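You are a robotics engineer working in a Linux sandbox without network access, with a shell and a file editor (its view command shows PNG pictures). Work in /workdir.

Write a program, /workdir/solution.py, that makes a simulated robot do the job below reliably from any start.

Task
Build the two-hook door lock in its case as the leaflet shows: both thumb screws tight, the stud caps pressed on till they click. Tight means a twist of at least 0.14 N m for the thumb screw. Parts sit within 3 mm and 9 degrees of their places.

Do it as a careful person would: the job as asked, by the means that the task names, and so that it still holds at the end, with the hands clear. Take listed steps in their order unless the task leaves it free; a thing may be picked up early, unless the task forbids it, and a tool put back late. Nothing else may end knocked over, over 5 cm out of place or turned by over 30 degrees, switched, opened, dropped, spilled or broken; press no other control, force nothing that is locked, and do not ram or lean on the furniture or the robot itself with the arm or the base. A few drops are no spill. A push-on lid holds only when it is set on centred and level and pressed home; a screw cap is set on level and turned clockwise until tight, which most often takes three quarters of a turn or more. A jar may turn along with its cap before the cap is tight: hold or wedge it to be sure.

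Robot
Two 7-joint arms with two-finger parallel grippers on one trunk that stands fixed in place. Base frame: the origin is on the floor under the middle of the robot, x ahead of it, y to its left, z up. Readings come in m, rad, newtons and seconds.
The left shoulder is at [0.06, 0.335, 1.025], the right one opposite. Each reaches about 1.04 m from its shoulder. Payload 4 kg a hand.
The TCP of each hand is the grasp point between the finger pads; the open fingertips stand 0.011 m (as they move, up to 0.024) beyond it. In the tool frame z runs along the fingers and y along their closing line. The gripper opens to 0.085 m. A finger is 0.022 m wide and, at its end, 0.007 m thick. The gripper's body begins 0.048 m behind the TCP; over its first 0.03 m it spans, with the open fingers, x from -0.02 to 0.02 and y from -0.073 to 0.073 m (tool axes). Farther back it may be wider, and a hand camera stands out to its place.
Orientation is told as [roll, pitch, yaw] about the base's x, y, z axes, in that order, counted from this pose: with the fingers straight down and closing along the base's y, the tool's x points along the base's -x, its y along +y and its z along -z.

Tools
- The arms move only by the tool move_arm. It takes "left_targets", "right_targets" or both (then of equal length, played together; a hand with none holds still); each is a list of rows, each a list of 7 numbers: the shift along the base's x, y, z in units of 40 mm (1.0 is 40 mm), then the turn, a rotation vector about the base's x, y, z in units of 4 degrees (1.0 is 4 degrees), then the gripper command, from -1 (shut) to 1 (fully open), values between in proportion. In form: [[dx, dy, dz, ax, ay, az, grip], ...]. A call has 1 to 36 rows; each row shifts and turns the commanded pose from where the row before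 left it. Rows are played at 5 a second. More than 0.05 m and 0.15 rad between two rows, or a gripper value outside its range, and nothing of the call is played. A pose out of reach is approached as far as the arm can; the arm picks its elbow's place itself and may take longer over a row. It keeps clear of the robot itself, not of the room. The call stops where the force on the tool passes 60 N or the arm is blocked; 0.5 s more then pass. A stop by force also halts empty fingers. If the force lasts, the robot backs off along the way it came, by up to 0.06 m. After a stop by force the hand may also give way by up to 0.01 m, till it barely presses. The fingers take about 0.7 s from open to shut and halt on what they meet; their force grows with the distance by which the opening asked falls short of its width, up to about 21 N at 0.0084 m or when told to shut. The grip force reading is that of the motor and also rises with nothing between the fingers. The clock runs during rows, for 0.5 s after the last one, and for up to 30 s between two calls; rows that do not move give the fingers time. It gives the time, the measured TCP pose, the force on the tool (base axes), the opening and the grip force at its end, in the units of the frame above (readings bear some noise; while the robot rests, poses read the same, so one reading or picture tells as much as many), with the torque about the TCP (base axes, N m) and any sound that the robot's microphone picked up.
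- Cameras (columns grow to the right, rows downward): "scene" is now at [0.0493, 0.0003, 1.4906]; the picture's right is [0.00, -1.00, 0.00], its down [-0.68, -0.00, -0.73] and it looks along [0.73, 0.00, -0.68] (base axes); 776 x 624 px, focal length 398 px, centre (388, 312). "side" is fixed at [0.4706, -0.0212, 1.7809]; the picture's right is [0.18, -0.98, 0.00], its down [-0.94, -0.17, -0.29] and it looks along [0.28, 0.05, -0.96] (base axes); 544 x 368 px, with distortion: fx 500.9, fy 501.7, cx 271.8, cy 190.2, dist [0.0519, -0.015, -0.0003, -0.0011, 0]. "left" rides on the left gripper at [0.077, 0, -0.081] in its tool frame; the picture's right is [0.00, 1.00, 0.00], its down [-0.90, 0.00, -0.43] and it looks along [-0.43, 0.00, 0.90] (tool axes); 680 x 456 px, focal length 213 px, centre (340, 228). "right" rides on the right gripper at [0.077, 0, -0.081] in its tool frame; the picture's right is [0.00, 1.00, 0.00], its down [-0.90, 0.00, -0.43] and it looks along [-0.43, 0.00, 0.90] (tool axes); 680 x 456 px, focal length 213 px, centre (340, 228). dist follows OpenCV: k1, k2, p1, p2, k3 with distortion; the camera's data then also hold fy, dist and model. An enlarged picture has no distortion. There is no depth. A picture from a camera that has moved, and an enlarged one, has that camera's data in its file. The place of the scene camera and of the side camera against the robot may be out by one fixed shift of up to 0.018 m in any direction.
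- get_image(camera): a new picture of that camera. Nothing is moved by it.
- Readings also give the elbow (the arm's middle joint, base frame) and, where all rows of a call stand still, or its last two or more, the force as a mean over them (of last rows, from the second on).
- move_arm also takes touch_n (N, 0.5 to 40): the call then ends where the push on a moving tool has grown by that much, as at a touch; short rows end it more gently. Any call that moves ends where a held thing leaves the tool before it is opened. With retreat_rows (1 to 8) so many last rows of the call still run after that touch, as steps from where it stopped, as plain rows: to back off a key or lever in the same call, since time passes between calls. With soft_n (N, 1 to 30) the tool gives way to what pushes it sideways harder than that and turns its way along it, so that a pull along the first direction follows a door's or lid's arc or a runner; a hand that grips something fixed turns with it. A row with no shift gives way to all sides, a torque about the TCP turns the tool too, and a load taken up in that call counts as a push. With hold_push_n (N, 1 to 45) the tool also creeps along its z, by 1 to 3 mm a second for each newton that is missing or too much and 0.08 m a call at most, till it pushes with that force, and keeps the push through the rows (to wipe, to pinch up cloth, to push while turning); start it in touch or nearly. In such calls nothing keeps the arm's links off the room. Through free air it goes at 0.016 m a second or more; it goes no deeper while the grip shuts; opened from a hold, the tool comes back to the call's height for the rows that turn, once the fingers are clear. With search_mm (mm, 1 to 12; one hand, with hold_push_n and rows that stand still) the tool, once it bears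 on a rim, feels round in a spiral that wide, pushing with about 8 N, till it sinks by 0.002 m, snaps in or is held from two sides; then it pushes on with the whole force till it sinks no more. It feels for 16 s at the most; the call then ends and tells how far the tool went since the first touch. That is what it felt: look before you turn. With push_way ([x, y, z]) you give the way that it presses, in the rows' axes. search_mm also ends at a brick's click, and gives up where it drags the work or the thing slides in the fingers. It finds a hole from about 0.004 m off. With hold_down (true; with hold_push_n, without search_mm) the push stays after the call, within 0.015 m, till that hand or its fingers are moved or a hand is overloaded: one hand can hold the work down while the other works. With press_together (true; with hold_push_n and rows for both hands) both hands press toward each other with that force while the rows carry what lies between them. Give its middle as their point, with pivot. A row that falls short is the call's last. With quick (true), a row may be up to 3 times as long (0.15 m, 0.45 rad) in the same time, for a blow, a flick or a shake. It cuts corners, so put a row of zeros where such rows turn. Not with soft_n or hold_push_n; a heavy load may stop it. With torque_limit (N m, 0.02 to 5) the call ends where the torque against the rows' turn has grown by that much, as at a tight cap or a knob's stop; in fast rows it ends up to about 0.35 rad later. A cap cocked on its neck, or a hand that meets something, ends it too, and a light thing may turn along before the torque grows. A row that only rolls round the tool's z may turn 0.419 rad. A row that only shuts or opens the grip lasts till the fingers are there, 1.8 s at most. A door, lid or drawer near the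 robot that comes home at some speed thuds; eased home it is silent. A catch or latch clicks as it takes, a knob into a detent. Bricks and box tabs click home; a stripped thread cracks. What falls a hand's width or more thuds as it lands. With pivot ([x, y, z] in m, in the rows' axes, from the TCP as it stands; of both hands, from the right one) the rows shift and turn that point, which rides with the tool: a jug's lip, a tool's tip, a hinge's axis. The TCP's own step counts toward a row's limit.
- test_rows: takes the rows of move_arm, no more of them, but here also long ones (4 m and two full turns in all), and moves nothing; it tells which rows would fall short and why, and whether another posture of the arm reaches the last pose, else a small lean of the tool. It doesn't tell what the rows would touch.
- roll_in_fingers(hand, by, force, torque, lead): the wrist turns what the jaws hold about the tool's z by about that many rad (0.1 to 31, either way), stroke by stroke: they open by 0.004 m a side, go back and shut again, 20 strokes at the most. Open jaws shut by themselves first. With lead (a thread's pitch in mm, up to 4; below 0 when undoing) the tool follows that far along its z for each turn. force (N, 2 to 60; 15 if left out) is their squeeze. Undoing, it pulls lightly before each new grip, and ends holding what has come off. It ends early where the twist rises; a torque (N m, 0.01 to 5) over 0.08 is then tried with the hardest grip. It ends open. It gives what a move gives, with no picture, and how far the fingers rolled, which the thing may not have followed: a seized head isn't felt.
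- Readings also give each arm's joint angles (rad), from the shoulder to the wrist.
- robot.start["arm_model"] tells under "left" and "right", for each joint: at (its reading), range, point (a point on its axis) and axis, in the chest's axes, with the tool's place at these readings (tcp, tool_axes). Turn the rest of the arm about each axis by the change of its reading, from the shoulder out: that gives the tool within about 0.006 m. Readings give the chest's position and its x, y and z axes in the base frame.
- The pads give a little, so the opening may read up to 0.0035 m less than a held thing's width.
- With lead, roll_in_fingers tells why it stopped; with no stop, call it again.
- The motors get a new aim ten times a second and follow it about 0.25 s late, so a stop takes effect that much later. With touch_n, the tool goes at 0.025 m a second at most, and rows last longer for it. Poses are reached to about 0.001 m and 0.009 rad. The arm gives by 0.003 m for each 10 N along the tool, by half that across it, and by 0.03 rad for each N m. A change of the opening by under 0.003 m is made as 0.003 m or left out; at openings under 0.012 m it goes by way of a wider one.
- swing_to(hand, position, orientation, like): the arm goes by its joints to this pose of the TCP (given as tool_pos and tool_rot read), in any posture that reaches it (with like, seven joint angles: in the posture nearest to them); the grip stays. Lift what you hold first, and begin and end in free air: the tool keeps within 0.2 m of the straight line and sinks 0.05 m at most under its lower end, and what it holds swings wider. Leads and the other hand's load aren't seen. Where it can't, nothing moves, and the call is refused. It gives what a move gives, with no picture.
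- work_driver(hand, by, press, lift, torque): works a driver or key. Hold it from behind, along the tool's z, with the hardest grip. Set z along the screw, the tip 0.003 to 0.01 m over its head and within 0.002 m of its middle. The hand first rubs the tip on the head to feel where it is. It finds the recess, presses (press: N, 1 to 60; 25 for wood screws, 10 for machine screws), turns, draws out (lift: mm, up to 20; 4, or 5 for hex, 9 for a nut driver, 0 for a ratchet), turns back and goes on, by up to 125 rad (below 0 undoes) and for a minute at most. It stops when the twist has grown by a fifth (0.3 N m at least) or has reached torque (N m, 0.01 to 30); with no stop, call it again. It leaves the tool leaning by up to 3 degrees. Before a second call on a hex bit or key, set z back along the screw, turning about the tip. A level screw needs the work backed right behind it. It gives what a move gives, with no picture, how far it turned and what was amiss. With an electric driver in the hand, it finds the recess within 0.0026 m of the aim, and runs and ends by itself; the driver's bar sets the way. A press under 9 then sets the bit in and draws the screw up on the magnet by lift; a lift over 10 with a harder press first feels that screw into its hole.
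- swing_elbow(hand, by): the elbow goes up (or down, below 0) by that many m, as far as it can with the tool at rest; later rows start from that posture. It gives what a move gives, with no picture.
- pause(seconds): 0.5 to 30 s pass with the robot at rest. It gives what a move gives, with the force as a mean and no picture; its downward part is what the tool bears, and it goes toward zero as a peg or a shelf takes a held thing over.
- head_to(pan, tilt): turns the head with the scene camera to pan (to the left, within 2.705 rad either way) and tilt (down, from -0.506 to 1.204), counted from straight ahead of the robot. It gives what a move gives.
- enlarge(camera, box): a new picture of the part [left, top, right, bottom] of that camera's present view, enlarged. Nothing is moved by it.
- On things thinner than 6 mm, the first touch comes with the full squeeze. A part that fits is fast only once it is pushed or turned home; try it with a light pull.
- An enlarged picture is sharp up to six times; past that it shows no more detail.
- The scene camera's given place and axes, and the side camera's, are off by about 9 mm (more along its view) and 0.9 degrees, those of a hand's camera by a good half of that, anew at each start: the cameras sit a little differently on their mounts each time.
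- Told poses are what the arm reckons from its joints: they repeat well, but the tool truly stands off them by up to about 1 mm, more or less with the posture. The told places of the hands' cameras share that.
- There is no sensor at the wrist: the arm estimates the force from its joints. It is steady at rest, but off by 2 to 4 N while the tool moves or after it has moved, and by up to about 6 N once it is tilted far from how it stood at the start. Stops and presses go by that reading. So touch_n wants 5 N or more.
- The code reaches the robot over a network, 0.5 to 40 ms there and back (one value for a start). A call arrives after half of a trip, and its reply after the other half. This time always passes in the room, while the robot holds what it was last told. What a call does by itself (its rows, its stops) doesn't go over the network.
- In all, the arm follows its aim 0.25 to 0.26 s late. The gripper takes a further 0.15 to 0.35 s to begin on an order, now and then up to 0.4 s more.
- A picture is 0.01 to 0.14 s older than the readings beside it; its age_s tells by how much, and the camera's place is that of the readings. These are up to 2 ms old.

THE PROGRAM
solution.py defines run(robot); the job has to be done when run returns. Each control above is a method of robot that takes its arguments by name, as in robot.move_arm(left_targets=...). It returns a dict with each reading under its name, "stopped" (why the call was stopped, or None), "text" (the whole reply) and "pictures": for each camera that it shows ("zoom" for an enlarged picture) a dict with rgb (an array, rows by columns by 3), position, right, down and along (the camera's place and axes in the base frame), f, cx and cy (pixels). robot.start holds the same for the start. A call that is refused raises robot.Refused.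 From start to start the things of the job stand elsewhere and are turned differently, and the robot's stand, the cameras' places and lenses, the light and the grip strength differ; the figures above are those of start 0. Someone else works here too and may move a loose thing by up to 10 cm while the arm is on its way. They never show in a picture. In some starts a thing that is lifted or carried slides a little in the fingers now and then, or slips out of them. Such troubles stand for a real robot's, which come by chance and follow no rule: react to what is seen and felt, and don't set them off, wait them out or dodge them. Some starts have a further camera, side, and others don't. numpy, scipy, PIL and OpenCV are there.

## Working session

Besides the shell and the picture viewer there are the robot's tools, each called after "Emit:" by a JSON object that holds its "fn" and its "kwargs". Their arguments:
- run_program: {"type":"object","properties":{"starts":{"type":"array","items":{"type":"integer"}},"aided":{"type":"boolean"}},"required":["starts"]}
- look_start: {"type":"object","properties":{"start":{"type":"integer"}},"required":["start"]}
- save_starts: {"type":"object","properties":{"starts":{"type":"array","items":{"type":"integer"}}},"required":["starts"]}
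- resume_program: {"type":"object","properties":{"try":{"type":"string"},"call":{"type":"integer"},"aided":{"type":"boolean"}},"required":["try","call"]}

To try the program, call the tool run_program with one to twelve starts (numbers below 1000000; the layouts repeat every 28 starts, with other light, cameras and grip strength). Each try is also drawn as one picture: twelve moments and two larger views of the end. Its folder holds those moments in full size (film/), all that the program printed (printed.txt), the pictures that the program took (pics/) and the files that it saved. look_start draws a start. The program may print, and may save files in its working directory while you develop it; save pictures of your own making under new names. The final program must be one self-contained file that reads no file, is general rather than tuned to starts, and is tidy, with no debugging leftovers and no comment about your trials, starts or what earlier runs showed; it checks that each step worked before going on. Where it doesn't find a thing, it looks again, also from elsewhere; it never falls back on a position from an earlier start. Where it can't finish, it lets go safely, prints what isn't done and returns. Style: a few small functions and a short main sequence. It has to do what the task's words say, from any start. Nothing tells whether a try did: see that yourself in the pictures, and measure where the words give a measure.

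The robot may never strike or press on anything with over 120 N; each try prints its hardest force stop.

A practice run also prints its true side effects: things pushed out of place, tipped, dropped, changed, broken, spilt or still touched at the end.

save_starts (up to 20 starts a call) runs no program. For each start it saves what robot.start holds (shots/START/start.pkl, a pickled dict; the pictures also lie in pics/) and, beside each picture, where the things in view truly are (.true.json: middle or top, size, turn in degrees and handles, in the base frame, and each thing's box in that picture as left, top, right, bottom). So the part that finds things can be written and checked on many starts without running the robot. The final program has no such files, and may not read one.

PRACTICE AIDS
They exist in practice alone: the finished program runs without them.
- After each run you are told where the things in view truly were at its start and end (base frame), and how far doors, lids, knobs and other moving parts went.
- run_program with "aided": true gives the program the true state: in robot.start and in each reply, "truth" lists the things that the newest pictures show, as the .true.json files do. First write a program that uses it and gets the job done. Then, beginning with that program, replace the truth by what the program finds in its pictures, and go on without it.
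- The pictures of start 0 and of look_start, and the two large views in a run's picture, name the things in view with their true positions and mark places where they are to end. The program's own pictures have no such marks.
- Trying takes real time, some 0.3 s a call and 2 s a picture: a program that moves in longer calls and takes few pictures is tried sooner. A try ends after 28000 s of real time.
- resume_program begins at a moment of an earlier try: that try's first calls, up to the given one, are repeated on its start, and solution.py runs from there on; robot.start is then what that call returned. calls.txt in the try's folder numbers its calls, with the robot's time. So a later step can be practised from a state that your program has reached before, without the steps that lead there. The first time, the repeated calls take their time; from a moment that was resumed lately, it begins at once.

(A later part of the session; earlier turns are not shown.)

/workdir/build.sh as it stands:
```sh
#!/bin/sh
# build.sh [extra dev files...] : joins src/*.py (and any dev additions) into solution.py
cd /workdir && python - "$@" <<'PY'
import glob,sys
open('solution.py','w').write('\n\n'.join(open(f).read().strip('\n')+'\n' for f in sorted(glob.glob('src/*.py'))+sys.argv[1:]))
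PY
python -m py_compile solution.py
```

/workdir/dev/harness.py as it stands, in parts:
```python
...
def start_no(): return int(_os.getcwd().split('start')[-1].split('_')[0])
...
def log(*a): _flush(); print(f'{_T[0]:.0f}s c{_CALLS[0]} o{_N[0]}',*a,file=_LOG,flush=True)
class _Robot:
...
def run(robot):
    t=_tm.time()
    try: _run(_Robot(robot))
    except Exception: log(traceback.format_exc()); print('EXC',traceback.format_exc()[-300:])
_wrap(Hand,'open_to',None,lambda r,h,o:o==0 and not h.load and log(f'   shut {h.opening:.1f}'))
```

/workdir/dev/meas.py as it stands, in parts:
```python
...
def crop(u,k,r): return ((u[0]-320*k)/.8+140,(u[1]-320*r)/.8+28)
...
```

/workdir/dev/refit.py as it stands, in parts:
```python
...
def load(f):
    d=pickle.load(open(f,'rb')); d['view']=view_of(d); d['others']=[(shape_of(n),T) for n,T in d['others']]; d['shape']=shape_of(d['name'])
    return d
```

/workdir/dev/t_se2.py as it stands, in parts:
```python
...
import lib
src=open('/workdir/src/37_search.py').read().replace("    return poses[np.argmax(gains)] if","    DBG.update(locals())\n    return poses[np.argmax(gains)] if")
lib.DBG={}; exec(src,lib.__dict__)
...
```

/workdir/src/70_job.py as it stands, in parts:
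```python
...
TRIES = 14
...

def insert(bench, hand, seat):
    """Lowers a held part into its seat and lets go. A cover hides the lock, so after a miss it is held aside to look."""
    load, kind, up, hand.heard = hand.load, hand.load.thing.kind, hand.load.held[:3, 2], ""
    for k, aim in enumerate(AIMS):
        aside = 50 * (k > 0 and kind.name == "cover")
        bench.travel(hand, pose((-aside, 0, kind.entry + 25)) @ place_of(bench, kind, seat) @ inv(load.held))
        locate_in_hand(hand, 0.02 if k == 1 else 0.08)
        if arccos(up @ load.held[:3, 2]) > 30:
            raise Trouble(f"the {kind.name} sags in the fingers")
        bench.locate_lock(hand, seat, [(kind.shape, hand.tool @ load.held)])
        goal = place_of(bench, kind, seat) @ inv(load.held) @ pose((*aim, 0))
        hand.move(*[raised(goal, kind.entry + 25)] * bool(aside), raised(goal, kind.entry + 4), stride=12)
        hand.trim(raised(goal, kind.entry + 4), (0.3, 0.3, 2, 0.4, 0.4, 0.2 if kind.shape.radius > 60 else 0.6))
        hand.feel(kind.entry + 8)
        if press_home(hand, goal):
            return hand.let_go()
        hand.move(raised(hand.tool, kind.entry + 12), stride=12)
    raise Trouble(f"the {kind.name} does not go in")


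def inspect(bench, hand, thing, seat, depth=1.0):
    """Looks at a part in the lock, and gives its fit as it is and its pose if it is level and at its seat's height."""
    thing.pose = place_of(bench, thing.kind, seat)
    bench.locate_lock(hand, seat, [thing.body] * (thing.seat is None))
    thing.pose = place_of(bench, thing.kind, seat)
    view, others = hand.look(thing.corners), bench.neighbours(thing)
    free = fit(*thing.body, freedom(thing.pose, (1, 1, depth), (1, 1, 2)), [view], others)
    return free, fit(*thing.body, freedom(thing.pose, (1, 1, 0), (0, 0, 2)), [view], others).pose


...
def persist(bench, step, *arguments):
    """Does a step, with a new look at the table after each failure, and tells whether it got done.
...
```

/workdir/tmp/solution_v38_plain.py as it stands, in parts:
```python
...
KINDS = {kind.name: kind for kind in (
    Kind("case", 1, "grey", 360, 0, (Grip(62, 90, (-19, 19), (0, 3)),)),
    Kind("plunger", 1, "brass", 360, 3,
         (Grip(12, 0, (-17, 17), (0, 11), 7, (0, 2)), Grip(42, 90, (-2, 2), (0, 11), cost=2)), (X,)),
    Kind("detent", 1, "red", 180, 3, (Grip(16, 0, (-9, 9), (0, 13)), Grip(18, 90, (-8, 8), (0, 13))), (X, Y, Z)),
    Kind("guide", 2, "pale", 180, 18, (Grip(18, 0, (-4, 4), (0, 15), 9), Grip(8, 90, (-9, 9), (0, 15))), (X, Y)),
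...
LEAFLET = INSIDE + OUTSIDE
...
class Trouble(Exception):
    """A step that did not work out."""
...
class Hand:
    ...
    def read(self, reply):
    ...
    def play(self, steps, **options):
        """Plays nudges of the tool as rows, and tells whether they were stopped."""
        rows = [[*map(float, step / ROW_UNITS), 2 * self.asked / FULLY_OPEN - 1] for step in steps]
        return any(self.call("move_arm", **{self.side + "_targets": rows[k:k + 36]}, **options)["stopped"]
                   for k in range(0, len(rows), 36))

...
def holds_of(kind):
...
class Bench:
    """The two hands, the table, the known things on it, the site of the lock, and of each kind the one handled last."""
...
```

```bash
cd /workdir && cat > dev/exp9.py <<'E'
def run(robot):
    global TRIES, insert, arccos; TRIES=6; t=_tm.time(); n=start_no()
    class R(_Robot):
        def __getattr__(s,name):
            if _T[0]>560 and name=='move_arm': raise RuntimeError('exp cap')
            return _Robot.__getattr__(s,name)
    r=R(robot); b=Bench(r); L={k:[p for p in LEAFLET if p[0]==k][0] for k in KINDS if KINDS[k].grips and k!='case'}
    real=insert
    def once(name,balk=False):
        done=[]
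        def staged(bench,hand,seat):
            if hand.load.thing.kind.name==name and not done:
                done.append(1)
                if balk: hand.balks=3
                raise Trouble('staged')
            return real(bench,hand,seat)
        return staged
    try:
        persist(b,get_ready); persist(b,Bench.survey); persist(b,set_up_case)
        if n in (116,144,172):
            regular=list({id(h):h for h in holds_of(KINDS['cover']) if not h.grip.sags}.values())
            for h in regular: h.cost+=40
            grip=Bench.grip
            def grip2(s,thing,plan):
                if thing.kind.name=='cover':
                    while regular: regular.pop().cost-=40
                return grip(s,thing,plan)
            Bench.grip=grip2
            if n!=144:
                for g in KINDS['cover'].grips: object.__setattr__(g,'sags',False)
            if n==116:
                src=open(__file__).read(); i=src.index('def insert(bench'); j=src.index('def inspect(')
                exec(src[i:j].replace('> 30','> 300'),globals())
            parts=['cover']
        elif n in (124,152):
            insert=once('spindle'); parts=['hub','spindle']
        else:
            insert=once('detent',True); parts=['detent']
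        for name in parts:
            ok=persist(b,fit_part,*L[name]); log('RESULT',name,ok); print('RESULT',name,ok)
            if not ok: break
        persist(b,withdraw)
    except Exception: log(traceback.format_exc()); print(traceback.format_exc()[-300:])
    log('END real',round(_tm.time()-t),'cpu',round(_tm.process_time()))
E
sed -n 17,20p dev/harness.py; sed -n 94,112p dev/harness.py; cp solution.py tmp/solution_v39_plain.py; ./build.sh dev/harness.py dev/exp9.py && sed -i "s#src=open(__file__).read()#src=open('/workdir/solution.py').read()#" dev/exp9.py && python - <<'E'
s=open('/workdir/src/70_job.py').read(); i=s.index('def insert(bench'); j=s.index('def inspect(')
e=open('/workdir/dev/exp9.py').read()
a=e.index("                src=open("); b=e.index("            parts=['cover']")
e=e[:a]+"                exec(%r,globals())\n"%s[i:j].replace('> 30','> 300')+e[b:]
open('/workdir/dev/exp9.py','w').write(e)
E
./build.sh dev/harness.py dev/exp9.py
```

```text
class _Robot:
    def __init__(s,r): s._r=r; s.start=r.start; s.Refused=r.Refused
    def __getattr__(s,n):
        f=getattr(s._r,n)
def _init2(self,robot):
    t=robot.start['time_s']; _B[0]=self
    if 'left_tool_pos' not in robot.start or 'chest position' not in robot.start: robot.start.update(robot.pause(seconds=.5))
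    _init(self,robot)
    if t==0: return
    for f in sorted(_gl.glob(f'/workdir/runs/*_start{start_no()}*/ck_*.pkl'))[::-1]:
        d=_pk.load(open(f,'rb'))
        if 'step' in d and abs(d['time']-t)<.6 and np.allclose([h['tool'][:2,3] for h in d['hands']],[1000*np.array(robot.start[s+'_tool_pos'][:2]) for s in('left','right')],atol=.5): _restore(self,d); log('resumed',f); return
    raise SystemExit('no checkpoint at %s'%t)
Bench.__init__=_init2
_persist=persist; _STOP=[999]
def persist(bench,step,*a):
    _STEP[0]+=1
    if _STEP[0]<_STEP[1]: return True
    if _STEP[0]>_STOP[0] and step is not withdraw: return False
    _pk.dump(_state(bench,_STEP[0]),open(f'ck_{_CALLS[0]:04d}.pkl','wb')); log('STEP',_STEP[0],step.__name__,*a[:1])
    return _persist(bench,step,*a)
_Trouble=Trouble.__init__
def _tr(self,*a): _Trouble(self,*a); log('TROUBLE',*a)
```

Emit:
{"fn": "run_program", "kwargs": {"starts": [116,144,172,124,119], "aided": true}}

```text
start 116: the program ran to its end; ended at 560 s after 309 calls; force stops 0; side effects: none; picture: runs/032_start116/film.png
truly, at the start (base frame, m): lock case middle [0.7, -0.1, 0.754], turned -90.0 degrees; lock hook middle [0.588, 0.063, 0.748], turned 135.0 degrees; guide block middle [0.517, 0.165, 0.748], turned 35.0 degrees; lock hook middle [0.678, 0.316, 0.748], turned 7.0 degrees; guide block middle [0.62, -0.141, 0.748], turned 143.0 degrees; drive hub middle [0.524, 0.303, 0.748], turned 79.0 degrees; strike plunger middle [0.601, 0.137, 0.745], turned -144.0 degrees; detent block middle [0.766, -0.077, 0.747], turned -89.0 degrees; drive bar middle [0.698, 0.14, 0.753], turned -89.0 degrees; faceplate middle [0.558, -0.154, 0.749], turned 90.0 degrees; lock cover middle [0.775, 0.14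, 0.764], turned -89.0 degrees; square spindle middle [0.785, -0.405, 0.765], turned -90.0 degrees; backplate middle [0.695, -0.318, 0.744], turned -96.0 degrees; key cylinder middle [0.845, -0.411, 0.751], turned 9.0 degrees; thumb lever middle [0.689, -0.46, 0.748], turned -144.0 degrees; pull handle middle [0.591, -0.476, 0.761], turned -68.0 degrees
truly, at the end (base frame, m): lock case middle [0.644, -0.055, 0.754], turned 118.0 degrees; lock hook middle [0.588, 0.23, 0.748], turned 120.0 degrees; guide block middle [0.517, 0.165, 0.748], turned 35.0 degrees; lock hook middle [0.678, 0.316, 0.748], turned 7.0 degrees; guide block middle [0.611, -0.151, 0.744], turned 138.0 degrees; drive hub middle [0.524, 0.303, 0.748], turned 79.0 degrees; strike plunger middle [0.601, 0.137, 0.745], turned -144.0 degrees; detent block middle [0.766, -0.077, 0.747], turned -89.0 degrees; drive bar middle [0.726, 0.099, 0.753], turned -154.0 degrees; faceplate middle [0.554, -0.154, 0.749], turned 92.0 degrees; lock cover middle [0.59, -0.038, 0.773], turned 92.0 degrees; square spindle middle [0.785, -0.405, 0.765], turned -90.0 degrees; backplate middle [0.695, -0.318, 0.744], turned -96.0 degrees; key cylinder middle [0.845, -0.411, 0.751], turned 9.0 degrees; thumb lever middle [0.689, -0.46, 0.748], turned -144.0 degrees; pull handle middle [0.591, -0.476, 0.761], turned -68.0 degrees
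Trouble: the lock is not where it was.
Trouble: the fingers did not close on the cover.
Trouble: the guide is not as it was.
 reply = getattr(self.robot, control)(**arguments)
            ~~~~~~~^^^^^^^^^^^^^^^^^^^^^
  File "solution.py", line 2357, in __getattr__
    if _T[0]>560 and name=='move_arm': raise RuntimeError('exp cap')
                                       ^^^^^^^^^^^^^^^^^^^^^^^^^^^^^
RuntimeError: exp cap

start 144: the program ran to its end; ended at 288 s after 165 calls; force stops 0; side effects: none; picture: runs/032_start144/film.png
truly, at the start (base frame, m): lock case middle [0.7, -0.1, 0.754], turned -90.0 degrees; lock hook middle [0.588, 0.063, 0.748], turned 135.0 degrees; guide block middle [0.517, 0.165, 0.748], turned 35.0 degrees; lock hook middle [0.678, 0.316, 0.748], turned 7.0 degrees; guide block middle [0.62, -0.141, 0.748], turned 143.0 degrees; drive hub middle [0.524, 0.303, 0.748], turned 79.0 degrees; strike plunger middle [0.601, 0.137, 0.745], turned -144.0 degrees; detent block middle [0.766, -0.077, 0.747], turned -89.0 degrees; drive bar middle [0.698, 0.14, 0.753], turned -89.0 degrees; faceplate middle [0.558, -0.154, 0.749], turned 90.0 degrees; lock cover middle [0.775, 0.14, 0.764], turned -89.0 degrees; square spindle middle [0.785, -0.405, 0.765], turned -90.0 degrees; backplate middle [0.695, -0.318, 0.744], turned -96.0 degrees; key cylinder middle [0.845, -0.411, 0.751], turned 9.0 degrees; thumb lever middle [0.689, -0.46, 0.748], turned -144.0 degrees; pull handle middle [0.591, -0.476, 0.761], turned -68.0 degrees
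truly, at the end (base frame, m): lock case middle [0.64, -0.019, 0.754], turned 120.0 degrees; lock hook middle [0.588, 0.231, 0.748], turned 120.0 degrees; guide block middle [0.517, 0.165, 0.748], turned 35.0 degrees; lock hook middle [0.678, 0.316, 0.748], turned 7.0 degrees; guide block middle [0.62, -0.141, 0.748], turned 143.0 degrees; drive hub middle [0.524, 0.303, 0.748], turned 79.0 degrees; strike plunger middle [0.601, 0.137, 0.745], turned -144.0 degrees; detent block middle [0.766, -0.077, 0.747], turned -89.0 degrees; drive bar middle [0.698, 0.14, 0.753], turned -89.0 degrees; faceplate middle [0.558, -0.154, 0.749], turned 90.0 degrees; lock cover middle [0.638, -0.02, 0.775], turned 120.0 degrees; square spindle middle [0.785, -0.405, 0.765], turned -90.0 degrees; backplate middle [0.695, -0.318, 0.744], turned -96.0 degrees; key cylinder middle [0.845, -0.411, 0.751], turned 9.0 degrees; thumb lever middle [0.689, -0.46, 0.748], turned -144.0 degrees; pull handle middle [0.591, -0.476, 0.761], turned -68.0 degrees
RESULT cover True

start 172: the program ran to its end; ended at 255 s after 159 calls; force stops 0; side effects: none; picture: runs/032_start172/film.png
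truly, at the start (base frame, m): lock case middle [0.7, -0.1, 0.754], turned -90.0 degrees; lock hook middle [0.588, 0.063, 0.748], turned 135.0 degrees; guide block middle [0.517, 0.165, 0.748], turned 35.0 degrees; lock hook middle [0.678, 0.316, 0.748], turned 7.0 degrees; guide block middle [0.62, -0.141, 0.748], turned 143.0 degrees; drive hub middle [0.524, 0.303, 0.748], turned 79.0 degrees; strike plunger middle [0.601, 0.137, 0.745], turned -144.0 degrees; detent block middle [0.766, -0.077, 0.747], turned -89.0 degrees; drive bar middle [0.698, 0.14, 0.753], turned -89.0 degrees; faceplate middle [0.558, -0.154, 0.749], turned 90.0 degrees; lock cover middle [0.775, 0.14, 0.764], turned -89.0 degrees; square spindle middle [0.785, -0.405, 0.765], turned -90.0 degrees; backplate middle [0.695, -0.318, 0.744], turned -96.0 degrees; key cylinder middle [0.845, -0.411, 0.751], turned 9.0 degrees; thumb lever middle [0.689, -0.46, 0.748], turned -144.0 degrees; pull handle middle [0.591, -0.476, 0.761], turned -68.0 degrees
truly, at the end (base frame, m): lock case middle [0.639, -0.019, 0.754], turned 120.0 degrees; lock hook middle [0.587, 0.23, 0.748], turned 120.0 degrees; guide block middle [0.517, 0.165, 0.748], turned 35.0 degrees; lock hook middle [0.678, 0.316, 0.748], turned 7.0 degrees; guide block middle [0.62, -0.141, 0.748], turned 143.0 degrees; drive hub middle [0.524, 0.303, 0.748], turned 79.0 degrees; strike plunger middle [0.601, 0.137, 0.745], turned -144.0 degrees; detent block middle [0.766, -0.077, 0.747], turned -89.0 degrees; drive bar middle [0.698, 0.14, 0.753], turned -89.0 degrees; faceplate middle [0.558, -0.154, 0.749], turned 90.0 degrees; lock cover middle [0.637, -0.021, 0.775], turned 120.0 degrees; square spindle middle [0.785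, -0.405, 0.765], turned -90.0 degrees; backplate middle [0.695, -0.318, 0.744], turned -96.0 degrees; key cylinder middle [0.845, -0.411, 0.751], turned 9.0 degrees; thumb lever middle [0.689, -0.46, 0.748], turned -144.0 degrees; pull handle middle [0.591, -0.476, 0.761], turned -68.0 degrees
RESULT cover True

start 124: the program ran to its end; ended at 281 s after 187 calls; force stops 0; side effects: none; picture: runs/032_start124/film.png
truly, at the start (base frame, m): lock case middle [0.666, 0.03, 0.754], turned 91.0 degrees; lock hook middle [0.607, 0.361, 0.748], turned -88.0 degrees; guide block middle [0.818, 0.404, 0.748], turned 179.0 degrees; lock hook middle [0.57, 0.215, 0.748], turned 173.0 degrees; guide block middle [0.604, -0.084, 0.748], turned -61.0 degrees; drive hub middle [0.647, 0.418, 0.748], turned 175.0 degrees; strike plunger middle [0.577, 0.299, 0.745], turned -138.0 degrees; detent block middle [0.784, 0.016, 0.747], turned 17.0 degrees; drive bar middle [0.705, 0.244, 0.753], turned -96.0 degrees; faceplate middle [0.559, 0.011, 0.749], turned -93.0 degrees; lock cover middle [0.781, 0.236, 0.764], turned -96.0 degrees; square spindle middle [0.785, -0.305, 0.765], turned -90.0 degrees; backplate middle [0.661, -0.193, 0.744], turned -72.0 degrees; key cylinder middle [0.743, -0.161, 0.751], turned 73.0 degrees; thumb lever middle [0.516, -0.421, 0.748], turned 86.0 degrees; pull handle middle [0.676, -0.378, 0.761], turned 102.0 degrees
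truly, at the end (base frame, m): lock case middle [0.63, 0.06, 0.754], turned 90.0 degrees; lock hook middle [0.607, 0.361, 0.748], turned -88.0 degrees; guide block middle [0.818, 0.404, 0.748], turned 179.0 degrees; lock hook middle [0.57, 0.215, 0.748], turned 173.0 degrees; guide block middle [0.551, -0.169, 0.748], turned -150.0 degrees; drive hub middle [0.63, 0.061, 0.751], turned 90.0 degrees; strike plunger middle [0.577, 0.299, 0.745], turned -138.0 degrees; detent block middle [0.784, 0.016, 0.747], turned 17.0 degrees; drive bar middle [0.705, 0.244, 0.753], turned -96.0 degrees; faceplate middle [0.559, 0.011, 0.749], turned -93.0 degrees; lock cover middle [0.781, 0.236, 0.764], turned -96.0 degrees; square spindle middle [0.636, 0.061, 0.764], turned -90.0 degrees; backplate middle [0.661, -0.193, 0.744], turned -72.0 degrees; key cylinder middle [0.743, -0.161, 0.751], turned 73.0 degrees; thumb lever middle [0.516, -0.421, 0.748], turned 86.0 degrees; pull handle middle [0.676, -0.378, 0.761], turned 102.0 degrees
RESULT hub True
Trouble: staged.
RESULT spindle True

start 119: the program ran to its end; ended at 254 s after 161 calls; force stops 0; side effects: none; picture: runs/032_start119/film.png
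truly, at the start (base frame, m): lock case middle [0.68, -0.121, 0.754], turned 89.0 degrees; lock hook middle [0.626, 0.11, 0.748], turned -65.0 degrees; guide block middle [0.544, 0.354, 0.748], turned 157.0 degrees; lock hook middle [0.78, -0.116, 0.748], turned -49.0 degrees; guide block middle [0.655, 0.269, 0.748], turned 156.0 degrees; drive hub middle [0.671, 0.041, 0.748], turned -17.0 degrees; strike plunger middle [0.534, 0.292, 0.745], turned 80.0 degrees; detent block middle [0.601, 0.013, 0.747], turned -123.0 degrees; drive bar middle [0.702, 0.16, 0.753], turned -91.0 degrees; faceplate middle [0.547, -0.1, 0.749], turned -90.0 degrees; lock cover middle [0.852, 0.252, 0.754], turned 149.0 degrees; square spindle middle [0.785, -0.405, 0.765], turned -90.0 degrees; backplate middle [0.712, -0.361, 0.744], turned -92.0 degrees; key cylinder middle [0.764, -0.234, 0.751], turned -80.0 degrees; thumb lever middle [0.903, -0.465, 0.748], turned -164.0 degrees; pull handle middle [0.67, -0.502, 0.761], turned -147.0 degrees
truly, at the end (base frame, m): lock case middle [0.551, -0.07, 0.754], turned -80.0 degrees; lock hook middle [0.626, 0.11, 0.748], turned -65.0 degrees; guide block middle [0.544, 0.354, 0.748], turned 157.0 degrees; lock hook middle [0.78, -0.116, 0.748], turned -49.0 degrees; guide block middle [0.655, 0.269, 0.748], turned 156.0 degrees; drive hub middle [0.671, 0.041, 0.748], turned -17.0 degrees; strike plunger middle [0.534, 0.292, 0.745], turned 80.0 degrees; detent block middle [0.546, -0.1, 0.75], turned -79.0 degrees; drive bar middle [0.702, 0.16, 0.753], turned -91.0 degrees; faceplate middle [0.526, -0.38, 0.749], turned 90.0 degrees; lock cover middle [0.852, 0.252, 0.754], turned 149.0 degrees; square spindle middle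 [0.785, -0.405, 0.765], turned -90.0 degrees; backplate middle [0.712, -0.361, 0.744], turned -92.0 degrees; key cylinder middle [0.764, -0.234, 0.751], turned -80.0 degrees; thumb lever middle [0.903, -0.465, 0.748], turned -164.0 degrees; pull handle middle [0.67, -0.502, 0.761], turned -147.0 degrees
Trouble: staged.
RESULT detent True
```

```bash
cd /workdir && ./build.sh && cmp solution.py tmp/solution_v39_plain.py; for s in 116 144 172; do echo == $s; grep -v "fit \|text:" runs/032_start$s/log.txt | awk '/STEP 4/{p=1} p' | cut -c1-210 | head -42; done; tail -1 runs/032_start124/log.txt;  tail -1 runs/032_start119/log.txt
```

```text
== 116
159s c96 o4 STEP 4 fit_part cover
159s c96 o4 PICK cover [774.6 141.  748.9] [ -0.6   0.8 -89.3]
188s c110 o5    reach True level 1.2->1.2 gap 13.8 off [ 0.8  0.1 -0.4 -0.1 -0.1  0.2]
189s c111 o5    shut 5.9
191s c112 o5   picked left 6 open 5.9 cost 11.9 stance [784.  77. 816. 195.  20.   0.] goal [638.9 -21.1 761. ] [  0.   0. 120.]
215s c126 o7    touch cover [ 0.7  0.5 12.4 -0.  -0.1 -0. ] level 0.7
216s c127 o7    pressed False [ 0.6  0.2 12.2  0.2  0.1 -0.1] [-2.2, 6.8, 8.6]
223s c133 o9    tuck left [ 433.  377. 1214.]
233s c140 o9    touch cover [-0.3 -0.3  8.5  0.2 -0.1 -0.1] level 0.6
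234s c141 o9    pressed False [-0.6 -0.3  8.2  0.5  0.1 -0.2] [-1.7, 4.2, 11.5]
242s c147 o11    tuck left [ 436.  411. 1196.]
246s c150 o11    touch cover [-0.3  0.6  3.9 -0.  -0.2  0. ] level 0.8
248s c151 o11    pressed True [-0.6  0.7  3.6  0.2  0.1 -0.1] [-2.9, 2.4, 9.3]
253s c155 o12 TROUBLE the lock is not where it was
279s c183 o12 SURVEY wanted ['lock', 'guide', 'bar', 'cover'] found [('bar', '[725.2  99.  749.4] [-2.2 -0.4 25.6]'), ('lock', '[644.1 -55.  740. ] [  0.    0.  118.1]'), ('guide', '[538.7 -60.3 740. ] [ 0.   0
313s c198 o13 SEARCH cover [644. -53.] gain 23.0 (array([588.5, -36.7, 774.2]), array([-0.12,  0.28,  0.95]), -88) 21s
340s c213 o14 SEARCH guide [539. -60.] gain 10.5 (array([538.8, -62. , 747.6]), array([ 0.13, -0.04,  0.99]), 93) 23s
377s c233 o15 SEARCH bar [725.  99.] gain 28.6 (array([725.1,  99.6, 753.4]), array([-0.  ,  0.1 ,  0.99]), 26) 24s
377s c233 o15 PICK cover [592.3 -35.  760.8] [ 18.   -7.1 -87.8]
417s c241 o16    reach True level 0.0->2.0 gap 7.1 off [ 0.4  0.4 -2.2 -0.3  0.1 -0.1]
423s c242 o16    shut 62.7
423s c242 o16 TROUBLE the fingers did not close on the cover
451s c272 o16 SURVEY wanted ['lock', 'guide', 'cover'] found [('cover', '[591.6 -33.9 748.7] [ 0.6 -2.4 92.3]'), ('lock', '[632.7 -34.6 740. ] [  0.    0.  118.2]'), ('guide', '[ 615.9 -144.3  744. ] [ -40.3 -1
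486s c287 o17 SEARCH cover [591. -34.] gain 50.4 (array([590.5, -37.2, 773.9]), array([ 0.12, -0.24,  0.96]), 92) 24s
516s c302 o18 SEARCH guide [ 611. -150.] gain 11.3 (array([666.3, -84.9, 769.8]), array([-0.09, -0.1 ,  0.99]), 28) 24s
516s c302 o18 PICK guide [666.  -85.9 762. ] [-6.8  3.6 28.3]
552s c306 o19 TROUBLE the guide is not as it was
560s c309 o19 Traceback (most recent call last):
  File "solution.py", line 2391, in run
    ok=persist(b,fit_part,*L[name]); log('RESULT',name,ok); print('RESULT',name,ok)
  File "solution.py", line 2340, in persist
    return _persist(bench,step,*a)
  File "solution.py", line 2208, in persist
    bench.survey(afresh=attempt % 4 == 0)
    ~~~~~~~~~~~~^^^^^^^^^^^^^^^^^^^^^^^^^
  File "solution.py", line 1786, in survey
    earlier, found = self.loose, self.take_stock(self.scan_table())
                                                 ~~~~~~~~~~~~~~~^^
  File "solution.py", line 2286, in new
    r=old(*a,**k)
  File "solution.py", line 1746, in scan_table
    return [Scan(self.view_from(hand, x, y * hand.sign, 360)) for hand in self.hands for y in sides]
== 144
163s c97 o4 STEP 4 fit_part cover
163s c97 o4 PICK cover [775.6 139.5 750.3] [ -0.5   0.5 -89.3]
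186s c104 o4    tuck left [ 274.  398. 1381.]
196s c112 o5    reach True level 0.2->0.2 gap 14.6 off [-0.1  0.4  0.3 -0.1  0.2 -0.2]
198s c113 o5    shut 5.9
199s c114 o5   picked left 6 open 5.9 cost 29.0 stance [784.  76. 818.  15. -20.  -0.] goal [780. 240. 740.] [  0.   0. 180.]
199s c114 o5   SETDOWN cover [780. 240. 740.] [  0.   0. 180.]
221s c119 o5    tuck left [ 414.  406. 1239.]
229s c124 o6    lowered [-0.3  0.5  1. ]
232s c126 o6 PICK cover [779.7 240.5 740. ] [  0.   0. 180.]
248s c134 o7    reach True level 0.2->0.0 gap 1.9 off [-0.4 -0.2  0.   0.1 -0.3  0.1]
250s c135 o7    shut 58.1
251s c136 o7   picked left 58 open 58.1 cost 5.7 stance [780. 241. 797. 181.  10.  -0.] goal [638.7 -20.7 761. ] [  0.   0. 120.]
263s c146 o9    touch cover [-0.3  0.6  6.7  0.   0.1 -0.3] level -0.5
264s c147 o9    pressed False [-0.7  0.1  4.4  0.   0.1 -0.4] [-4.5, 0.7, 9.8]
276s c156 o11    touch cover [-0.4  0.2  0.4  0.   0.1 -0.2] level -0.5
276s c156 o11    pressed True [-0.4  0.2  0.4  0.   0.1 -0.2] [-0.4, -1.7, -2.2]
279s c160 o13   VERIFY cover 0.90 [ 0.9 -0.4 -0.5  0.1  0.1 -0. ] level [ 0.9 -0.4 -0. ]
279s c160 o13 RESULT cover True
279s c160 o13 STEP 5 withdraw
288s c165 o13 END real 463 cpu 27
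== 172
157s c96 o4 STEP 4 fit_part cover
157s c96 o4 PICK cover [776.6 140.5 751.3] [ -0.3   0.4 -89.3]
183s c109 o5    reach True level -0.0->-0.0 gap 14.5 off [-0.4  0.1 -0.3 -0.   0.3  0.3]
184s c110 o5    shut 6.0
186s c111 o5   picked left 6 open 6.0 cost 11.9 stance [785.  77. 817. 195.  20.   0.] goal [638.8 -21.3 761. ] [  0.   0. 120.]
209s c124 o7    touch cover [-0.2 -0.7 -0.7  0.2  0.3 -0.1] level -0.4
209s c124 o7    pressed True [-0.2 -0.7 -0.7  0.2  0.3 -0.1] [3.6, -2.0, -0.4]
212s c128 o9   VERIFY cover 0.77 [ 0.5  2.7  0.6  0.2  0.3 -0. ] level [-0.4  2.5  0. ]
218s c132 o9    reach True level -0.3->-0.3 gap 25.1 off [-0.4  0.2  0.3 -0.   0.2  0.1]
219s c133 o9    shut 6.0
226s c140 o11    touch cover [-0.1  0.1  7.7 -0.2  0.2 -0.2] level -0.6
228s c141 o11    pressed False [-0.2  1.   5.6 -0.5  0.6 -0.3] [0.1, -0.8, 7.9]
238s c148 o13    touch cover [-0.3  0.1  0.3 -0.1  0.1  0. ] level -0.3
238s c148 o13    pressed True [-0.3  0.1  0.3 -0.1  0.1  0. ] [1.4, -0.1, -3.0]
241s c152 o15   VERIFY cover 0.85 [ 0.1  0.5  0.8  0.   0.1 -0. ] level [-0.4  0.4  0. ]
241s c152 o15 RESULT cover True
241s c152 o15 STEP 5 withdraw
255s c159 o15 END real 402 cpu 23
281s c187 o16 END real 452 cpu 24
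254s c161 o11 END real 431 cpu 27
```

```bash
cd /workdir && ls runs/031_start113/film | tr '\n' ' '; python - <<'E'
from PIL import Image
import glob
fs=sorted(glob.glob('/workdir/runs/031_start113/film/*'))
ims=[Image.open(f).convert('RGB') for f in fs]
print([i.size for i in ims][:2],len(ims))
pick=[ims[k] for k in (0,3,4,5,8,11)]
w,h=pick[0].size
box=(int(.08*w),int(.2*h),int(.85*w),int(.68*h))
cr=[p.crop(box).resize((900,int(900*(box[3]-box[1])/(box[2]-box[0]))),Image.LANCZOS) for p in pick]
out=Image.new('RGB',(1800,3*cr[0].size[1]))
for k,c in enumerate(cr): out.paste(c,(900*(k%2),c.size[1]*(k//2)))
out.save('/workdir/tmp/m113.png')
E
for pair in "0 1" "3 5" "8 13"; do for k in $pair; do (python dev/mock.py $k 2>&1 | tail -2 | cut -c1-330 | tr '\n' ' '; echo) & done; wait; done
```

```text
00_0s.png 01_50s.png 02_117s.png 03_252s.png 04_454s.png 05_704s.png 06_965s.png 07_1259s.png 08_1645s.png 09_2290s.png 10_2830s.png 11_3437s.png [(640, 400), (640, 400)] 12
The lock is built. 0 site [610.  40.] -90 guid:l8/0/4>TABLE face:r4/0/6>TABLE case:r62/30/10>TABLE plun:l12/0/2 dete:l18/0/3 guid:l18/0/2 guid:l18/0/2 hub:l34.8/0/3 hook:l22/0/2 hook:l22/0/4 bar:l13/1/2 face:r4/0/1 cove:l6/10/15>TABLE cove:l58/0/4 scre:l19.8/0/1 scre:r19.8/0/1 back:r48/10/3 spin:r8/20/4 leve:r19/0/1 cyli:r17/0/1 hand:r14/0/1 cap:l 
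The lock is built. 1 site [550.  50.] 90 guid:r8/0/4>TABLE face:r4/0/8>TABLE case:r62/0/4>TABLE plun:l12/0/2 dete:l16/0/1 guid:r18/0/2 guid:l18/-30/7 hub:l34.8/0/3 hook:l22/0/2 hook:l22/0/3 bar:l13/0/2 face:r4/0/1 cove:l58/-30/9 scre:r19.8/0/1 scre:l19.8/0/1 back:r48/0/2 spin:r8/10/3 leve:r19/0/1 cyli:r17/20/4 hand:r14/0/1 cap:r14/0/1 cap:r14/10/3 
The lock is built. 5 site [580.  60.] 110 face:l4/0/7>TABLE case:l62/0/6>TABLE plun:l12/0/3 dete:l16/0/1 guid:l18/0/2 guid:l18/-20/8 hub:l34.8/0/3 hook:l22/0/2 hook:l22/0/3 bar:l13/-0/2 face:l4/0/1 cove:l58/3/3 scre:r19.8/0/1 scre:r19.8/0/2 back:r48/0/2 spin:r8/10/3 leve:r19/0/1 cyli:r17/0/2 hand:r14/0/1 cap:r14/0/1 cap:r14/0/2 robot 758s cpu 24s  
The lock is built. 3 site [600.   0.] 100 hook:l22/0/4>TABLE case:l62/0/4>TABLE plun:l12/0/2 dete:l16/0/1 guid:l18/0/2 guid:l18/0/3 hub:l34.8/-10/6 hook:l22/0/2 hook:l22/0/3 bar:l13/-0/2 face:l4/0/1 cove:l58/-17/7 scre:r19.8/0/1 scre:r19.8/0/2 back:r48/0/1 spin:r8/10/3 leve:r19/0/1 cyli:r17/0/1 hand:r14/0/2 cap:r14/0/1 cap:r14/-20/6 robot 763s cpu 
The lock is built. 13 site [640. -10.] 90 case:r62/0/4>TABLE plun:l12/0/3 dete:l16/0/1 guid:l18/0/2 guid:l18/0/2 hub:l34.8/0/3 hook:l22/0/3 hook:l5/30/26>TABLE hook:l22/0/3 bar:l13/0/2 face:r4/0/1 cove:l58/20/11>TABLE cove:l58/0/4 scre:r19.8/0/1 scre:r19.8/10/3 back:r48/0/1 spin:r8/10/3 leve:r19/0/1 cyli:r17/0/1 hand:r14/0/2 cap:r14/0/1 cap:r14/-1 
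The lock is built. 8 site [ 660. -130.] 70 case:r62/0/4>TABLE plun:r42/10/8 dete:r18/0/1 guid:r18/0/2 guid:l18/0/5>TABLE guid:r18/0/3 hub:r34.8/0/3 hook:r22/0/2 hook:l22/10/4 bar:r13/20/7 face:r4/0/1 cove:l6/9/18>TABLE cove:r58/0/4 scre:r19.8/0/1 scre:r19.8/-10/3 back:r48/0/1 spin:r8/10/3 leve:r37.4982/40/23>TABLE leve:r19/0/1 cyli:r17/0/1 hand:r1 
```

View /workdir/tmp/m113.png

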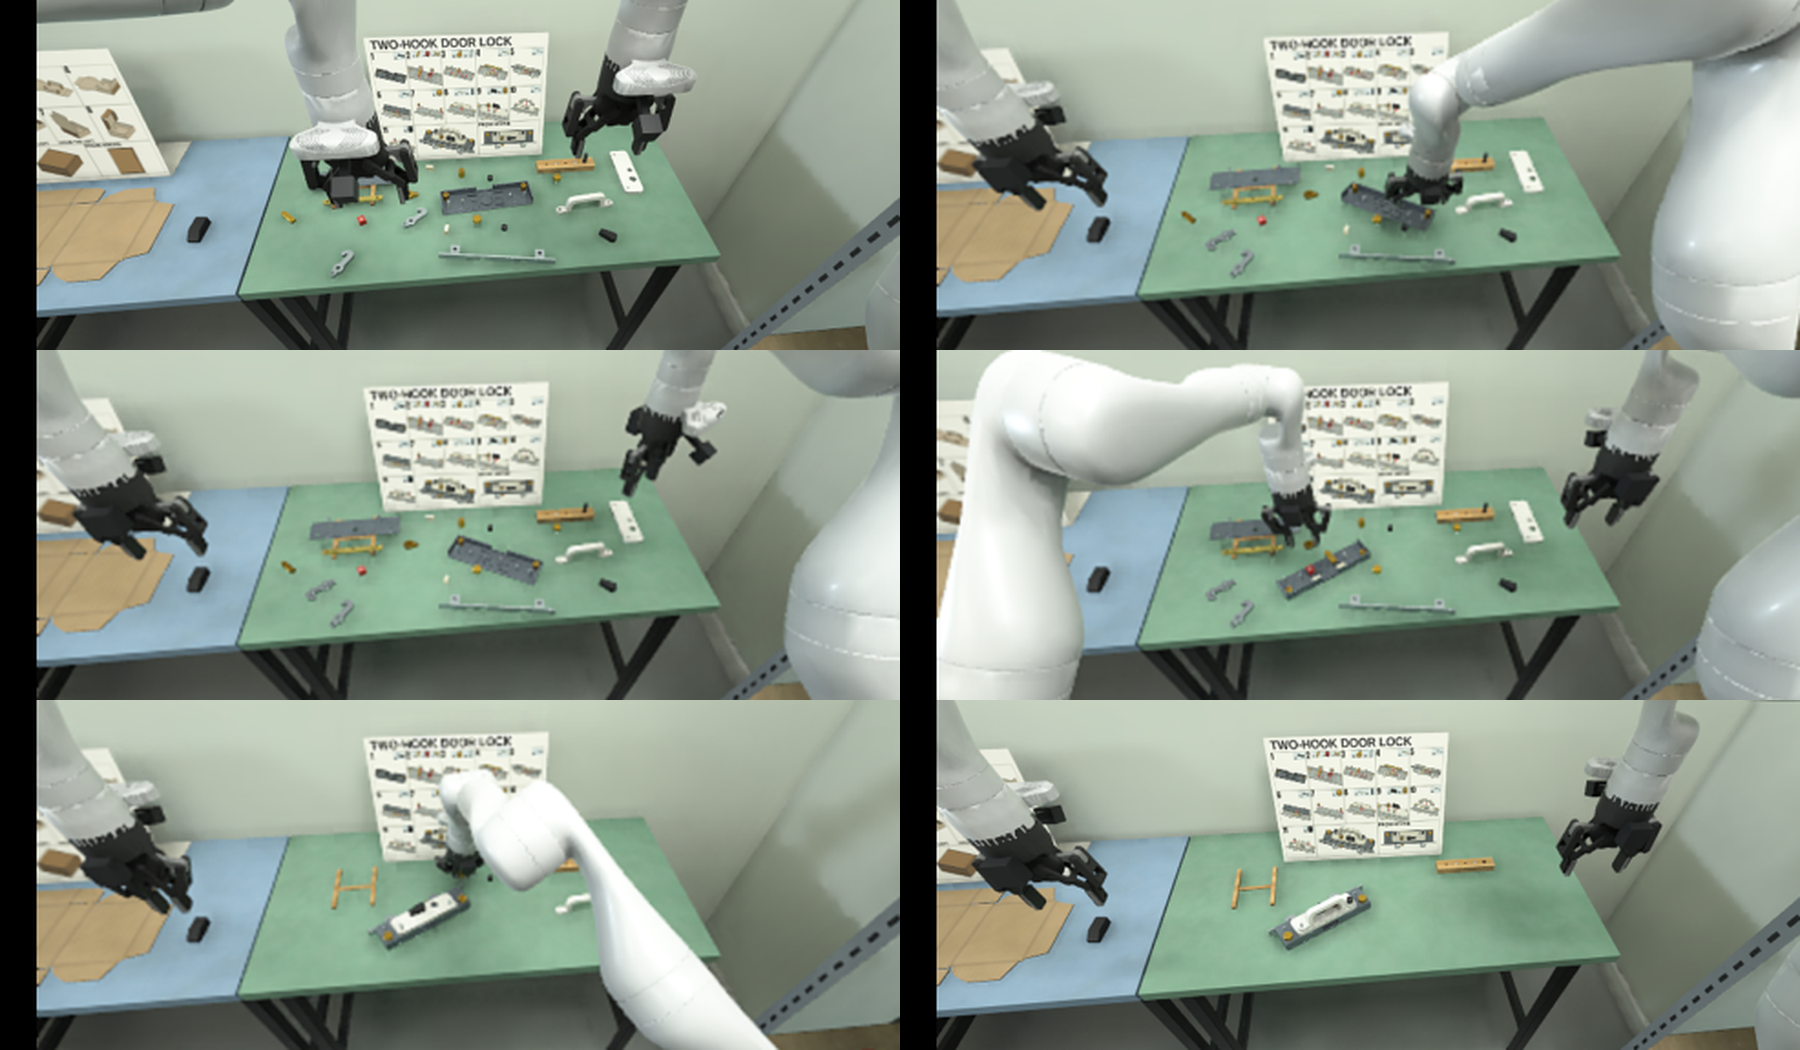

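```bash
cd /workdir && ./build.sh && cmp solution.py tmp/solution_v39_plain.py && grep -nE "open\(|pickle|_LOG|truth|harness|print\(" solution.py; awk 'length>125' solution.py | wc -l; python -c "import solution; print(callable(solution.run))"; diff <(cat tmp/solution_v38_plain.py) solution.py | grep -c '^[<>]'
```

```text
2213:            print(f"Trouble: {trouble}.")
2228:    print("Not done: " + ", ".join(step[0] for step in steps) + "." if steps else "The lock is built.")
0
True
34
```

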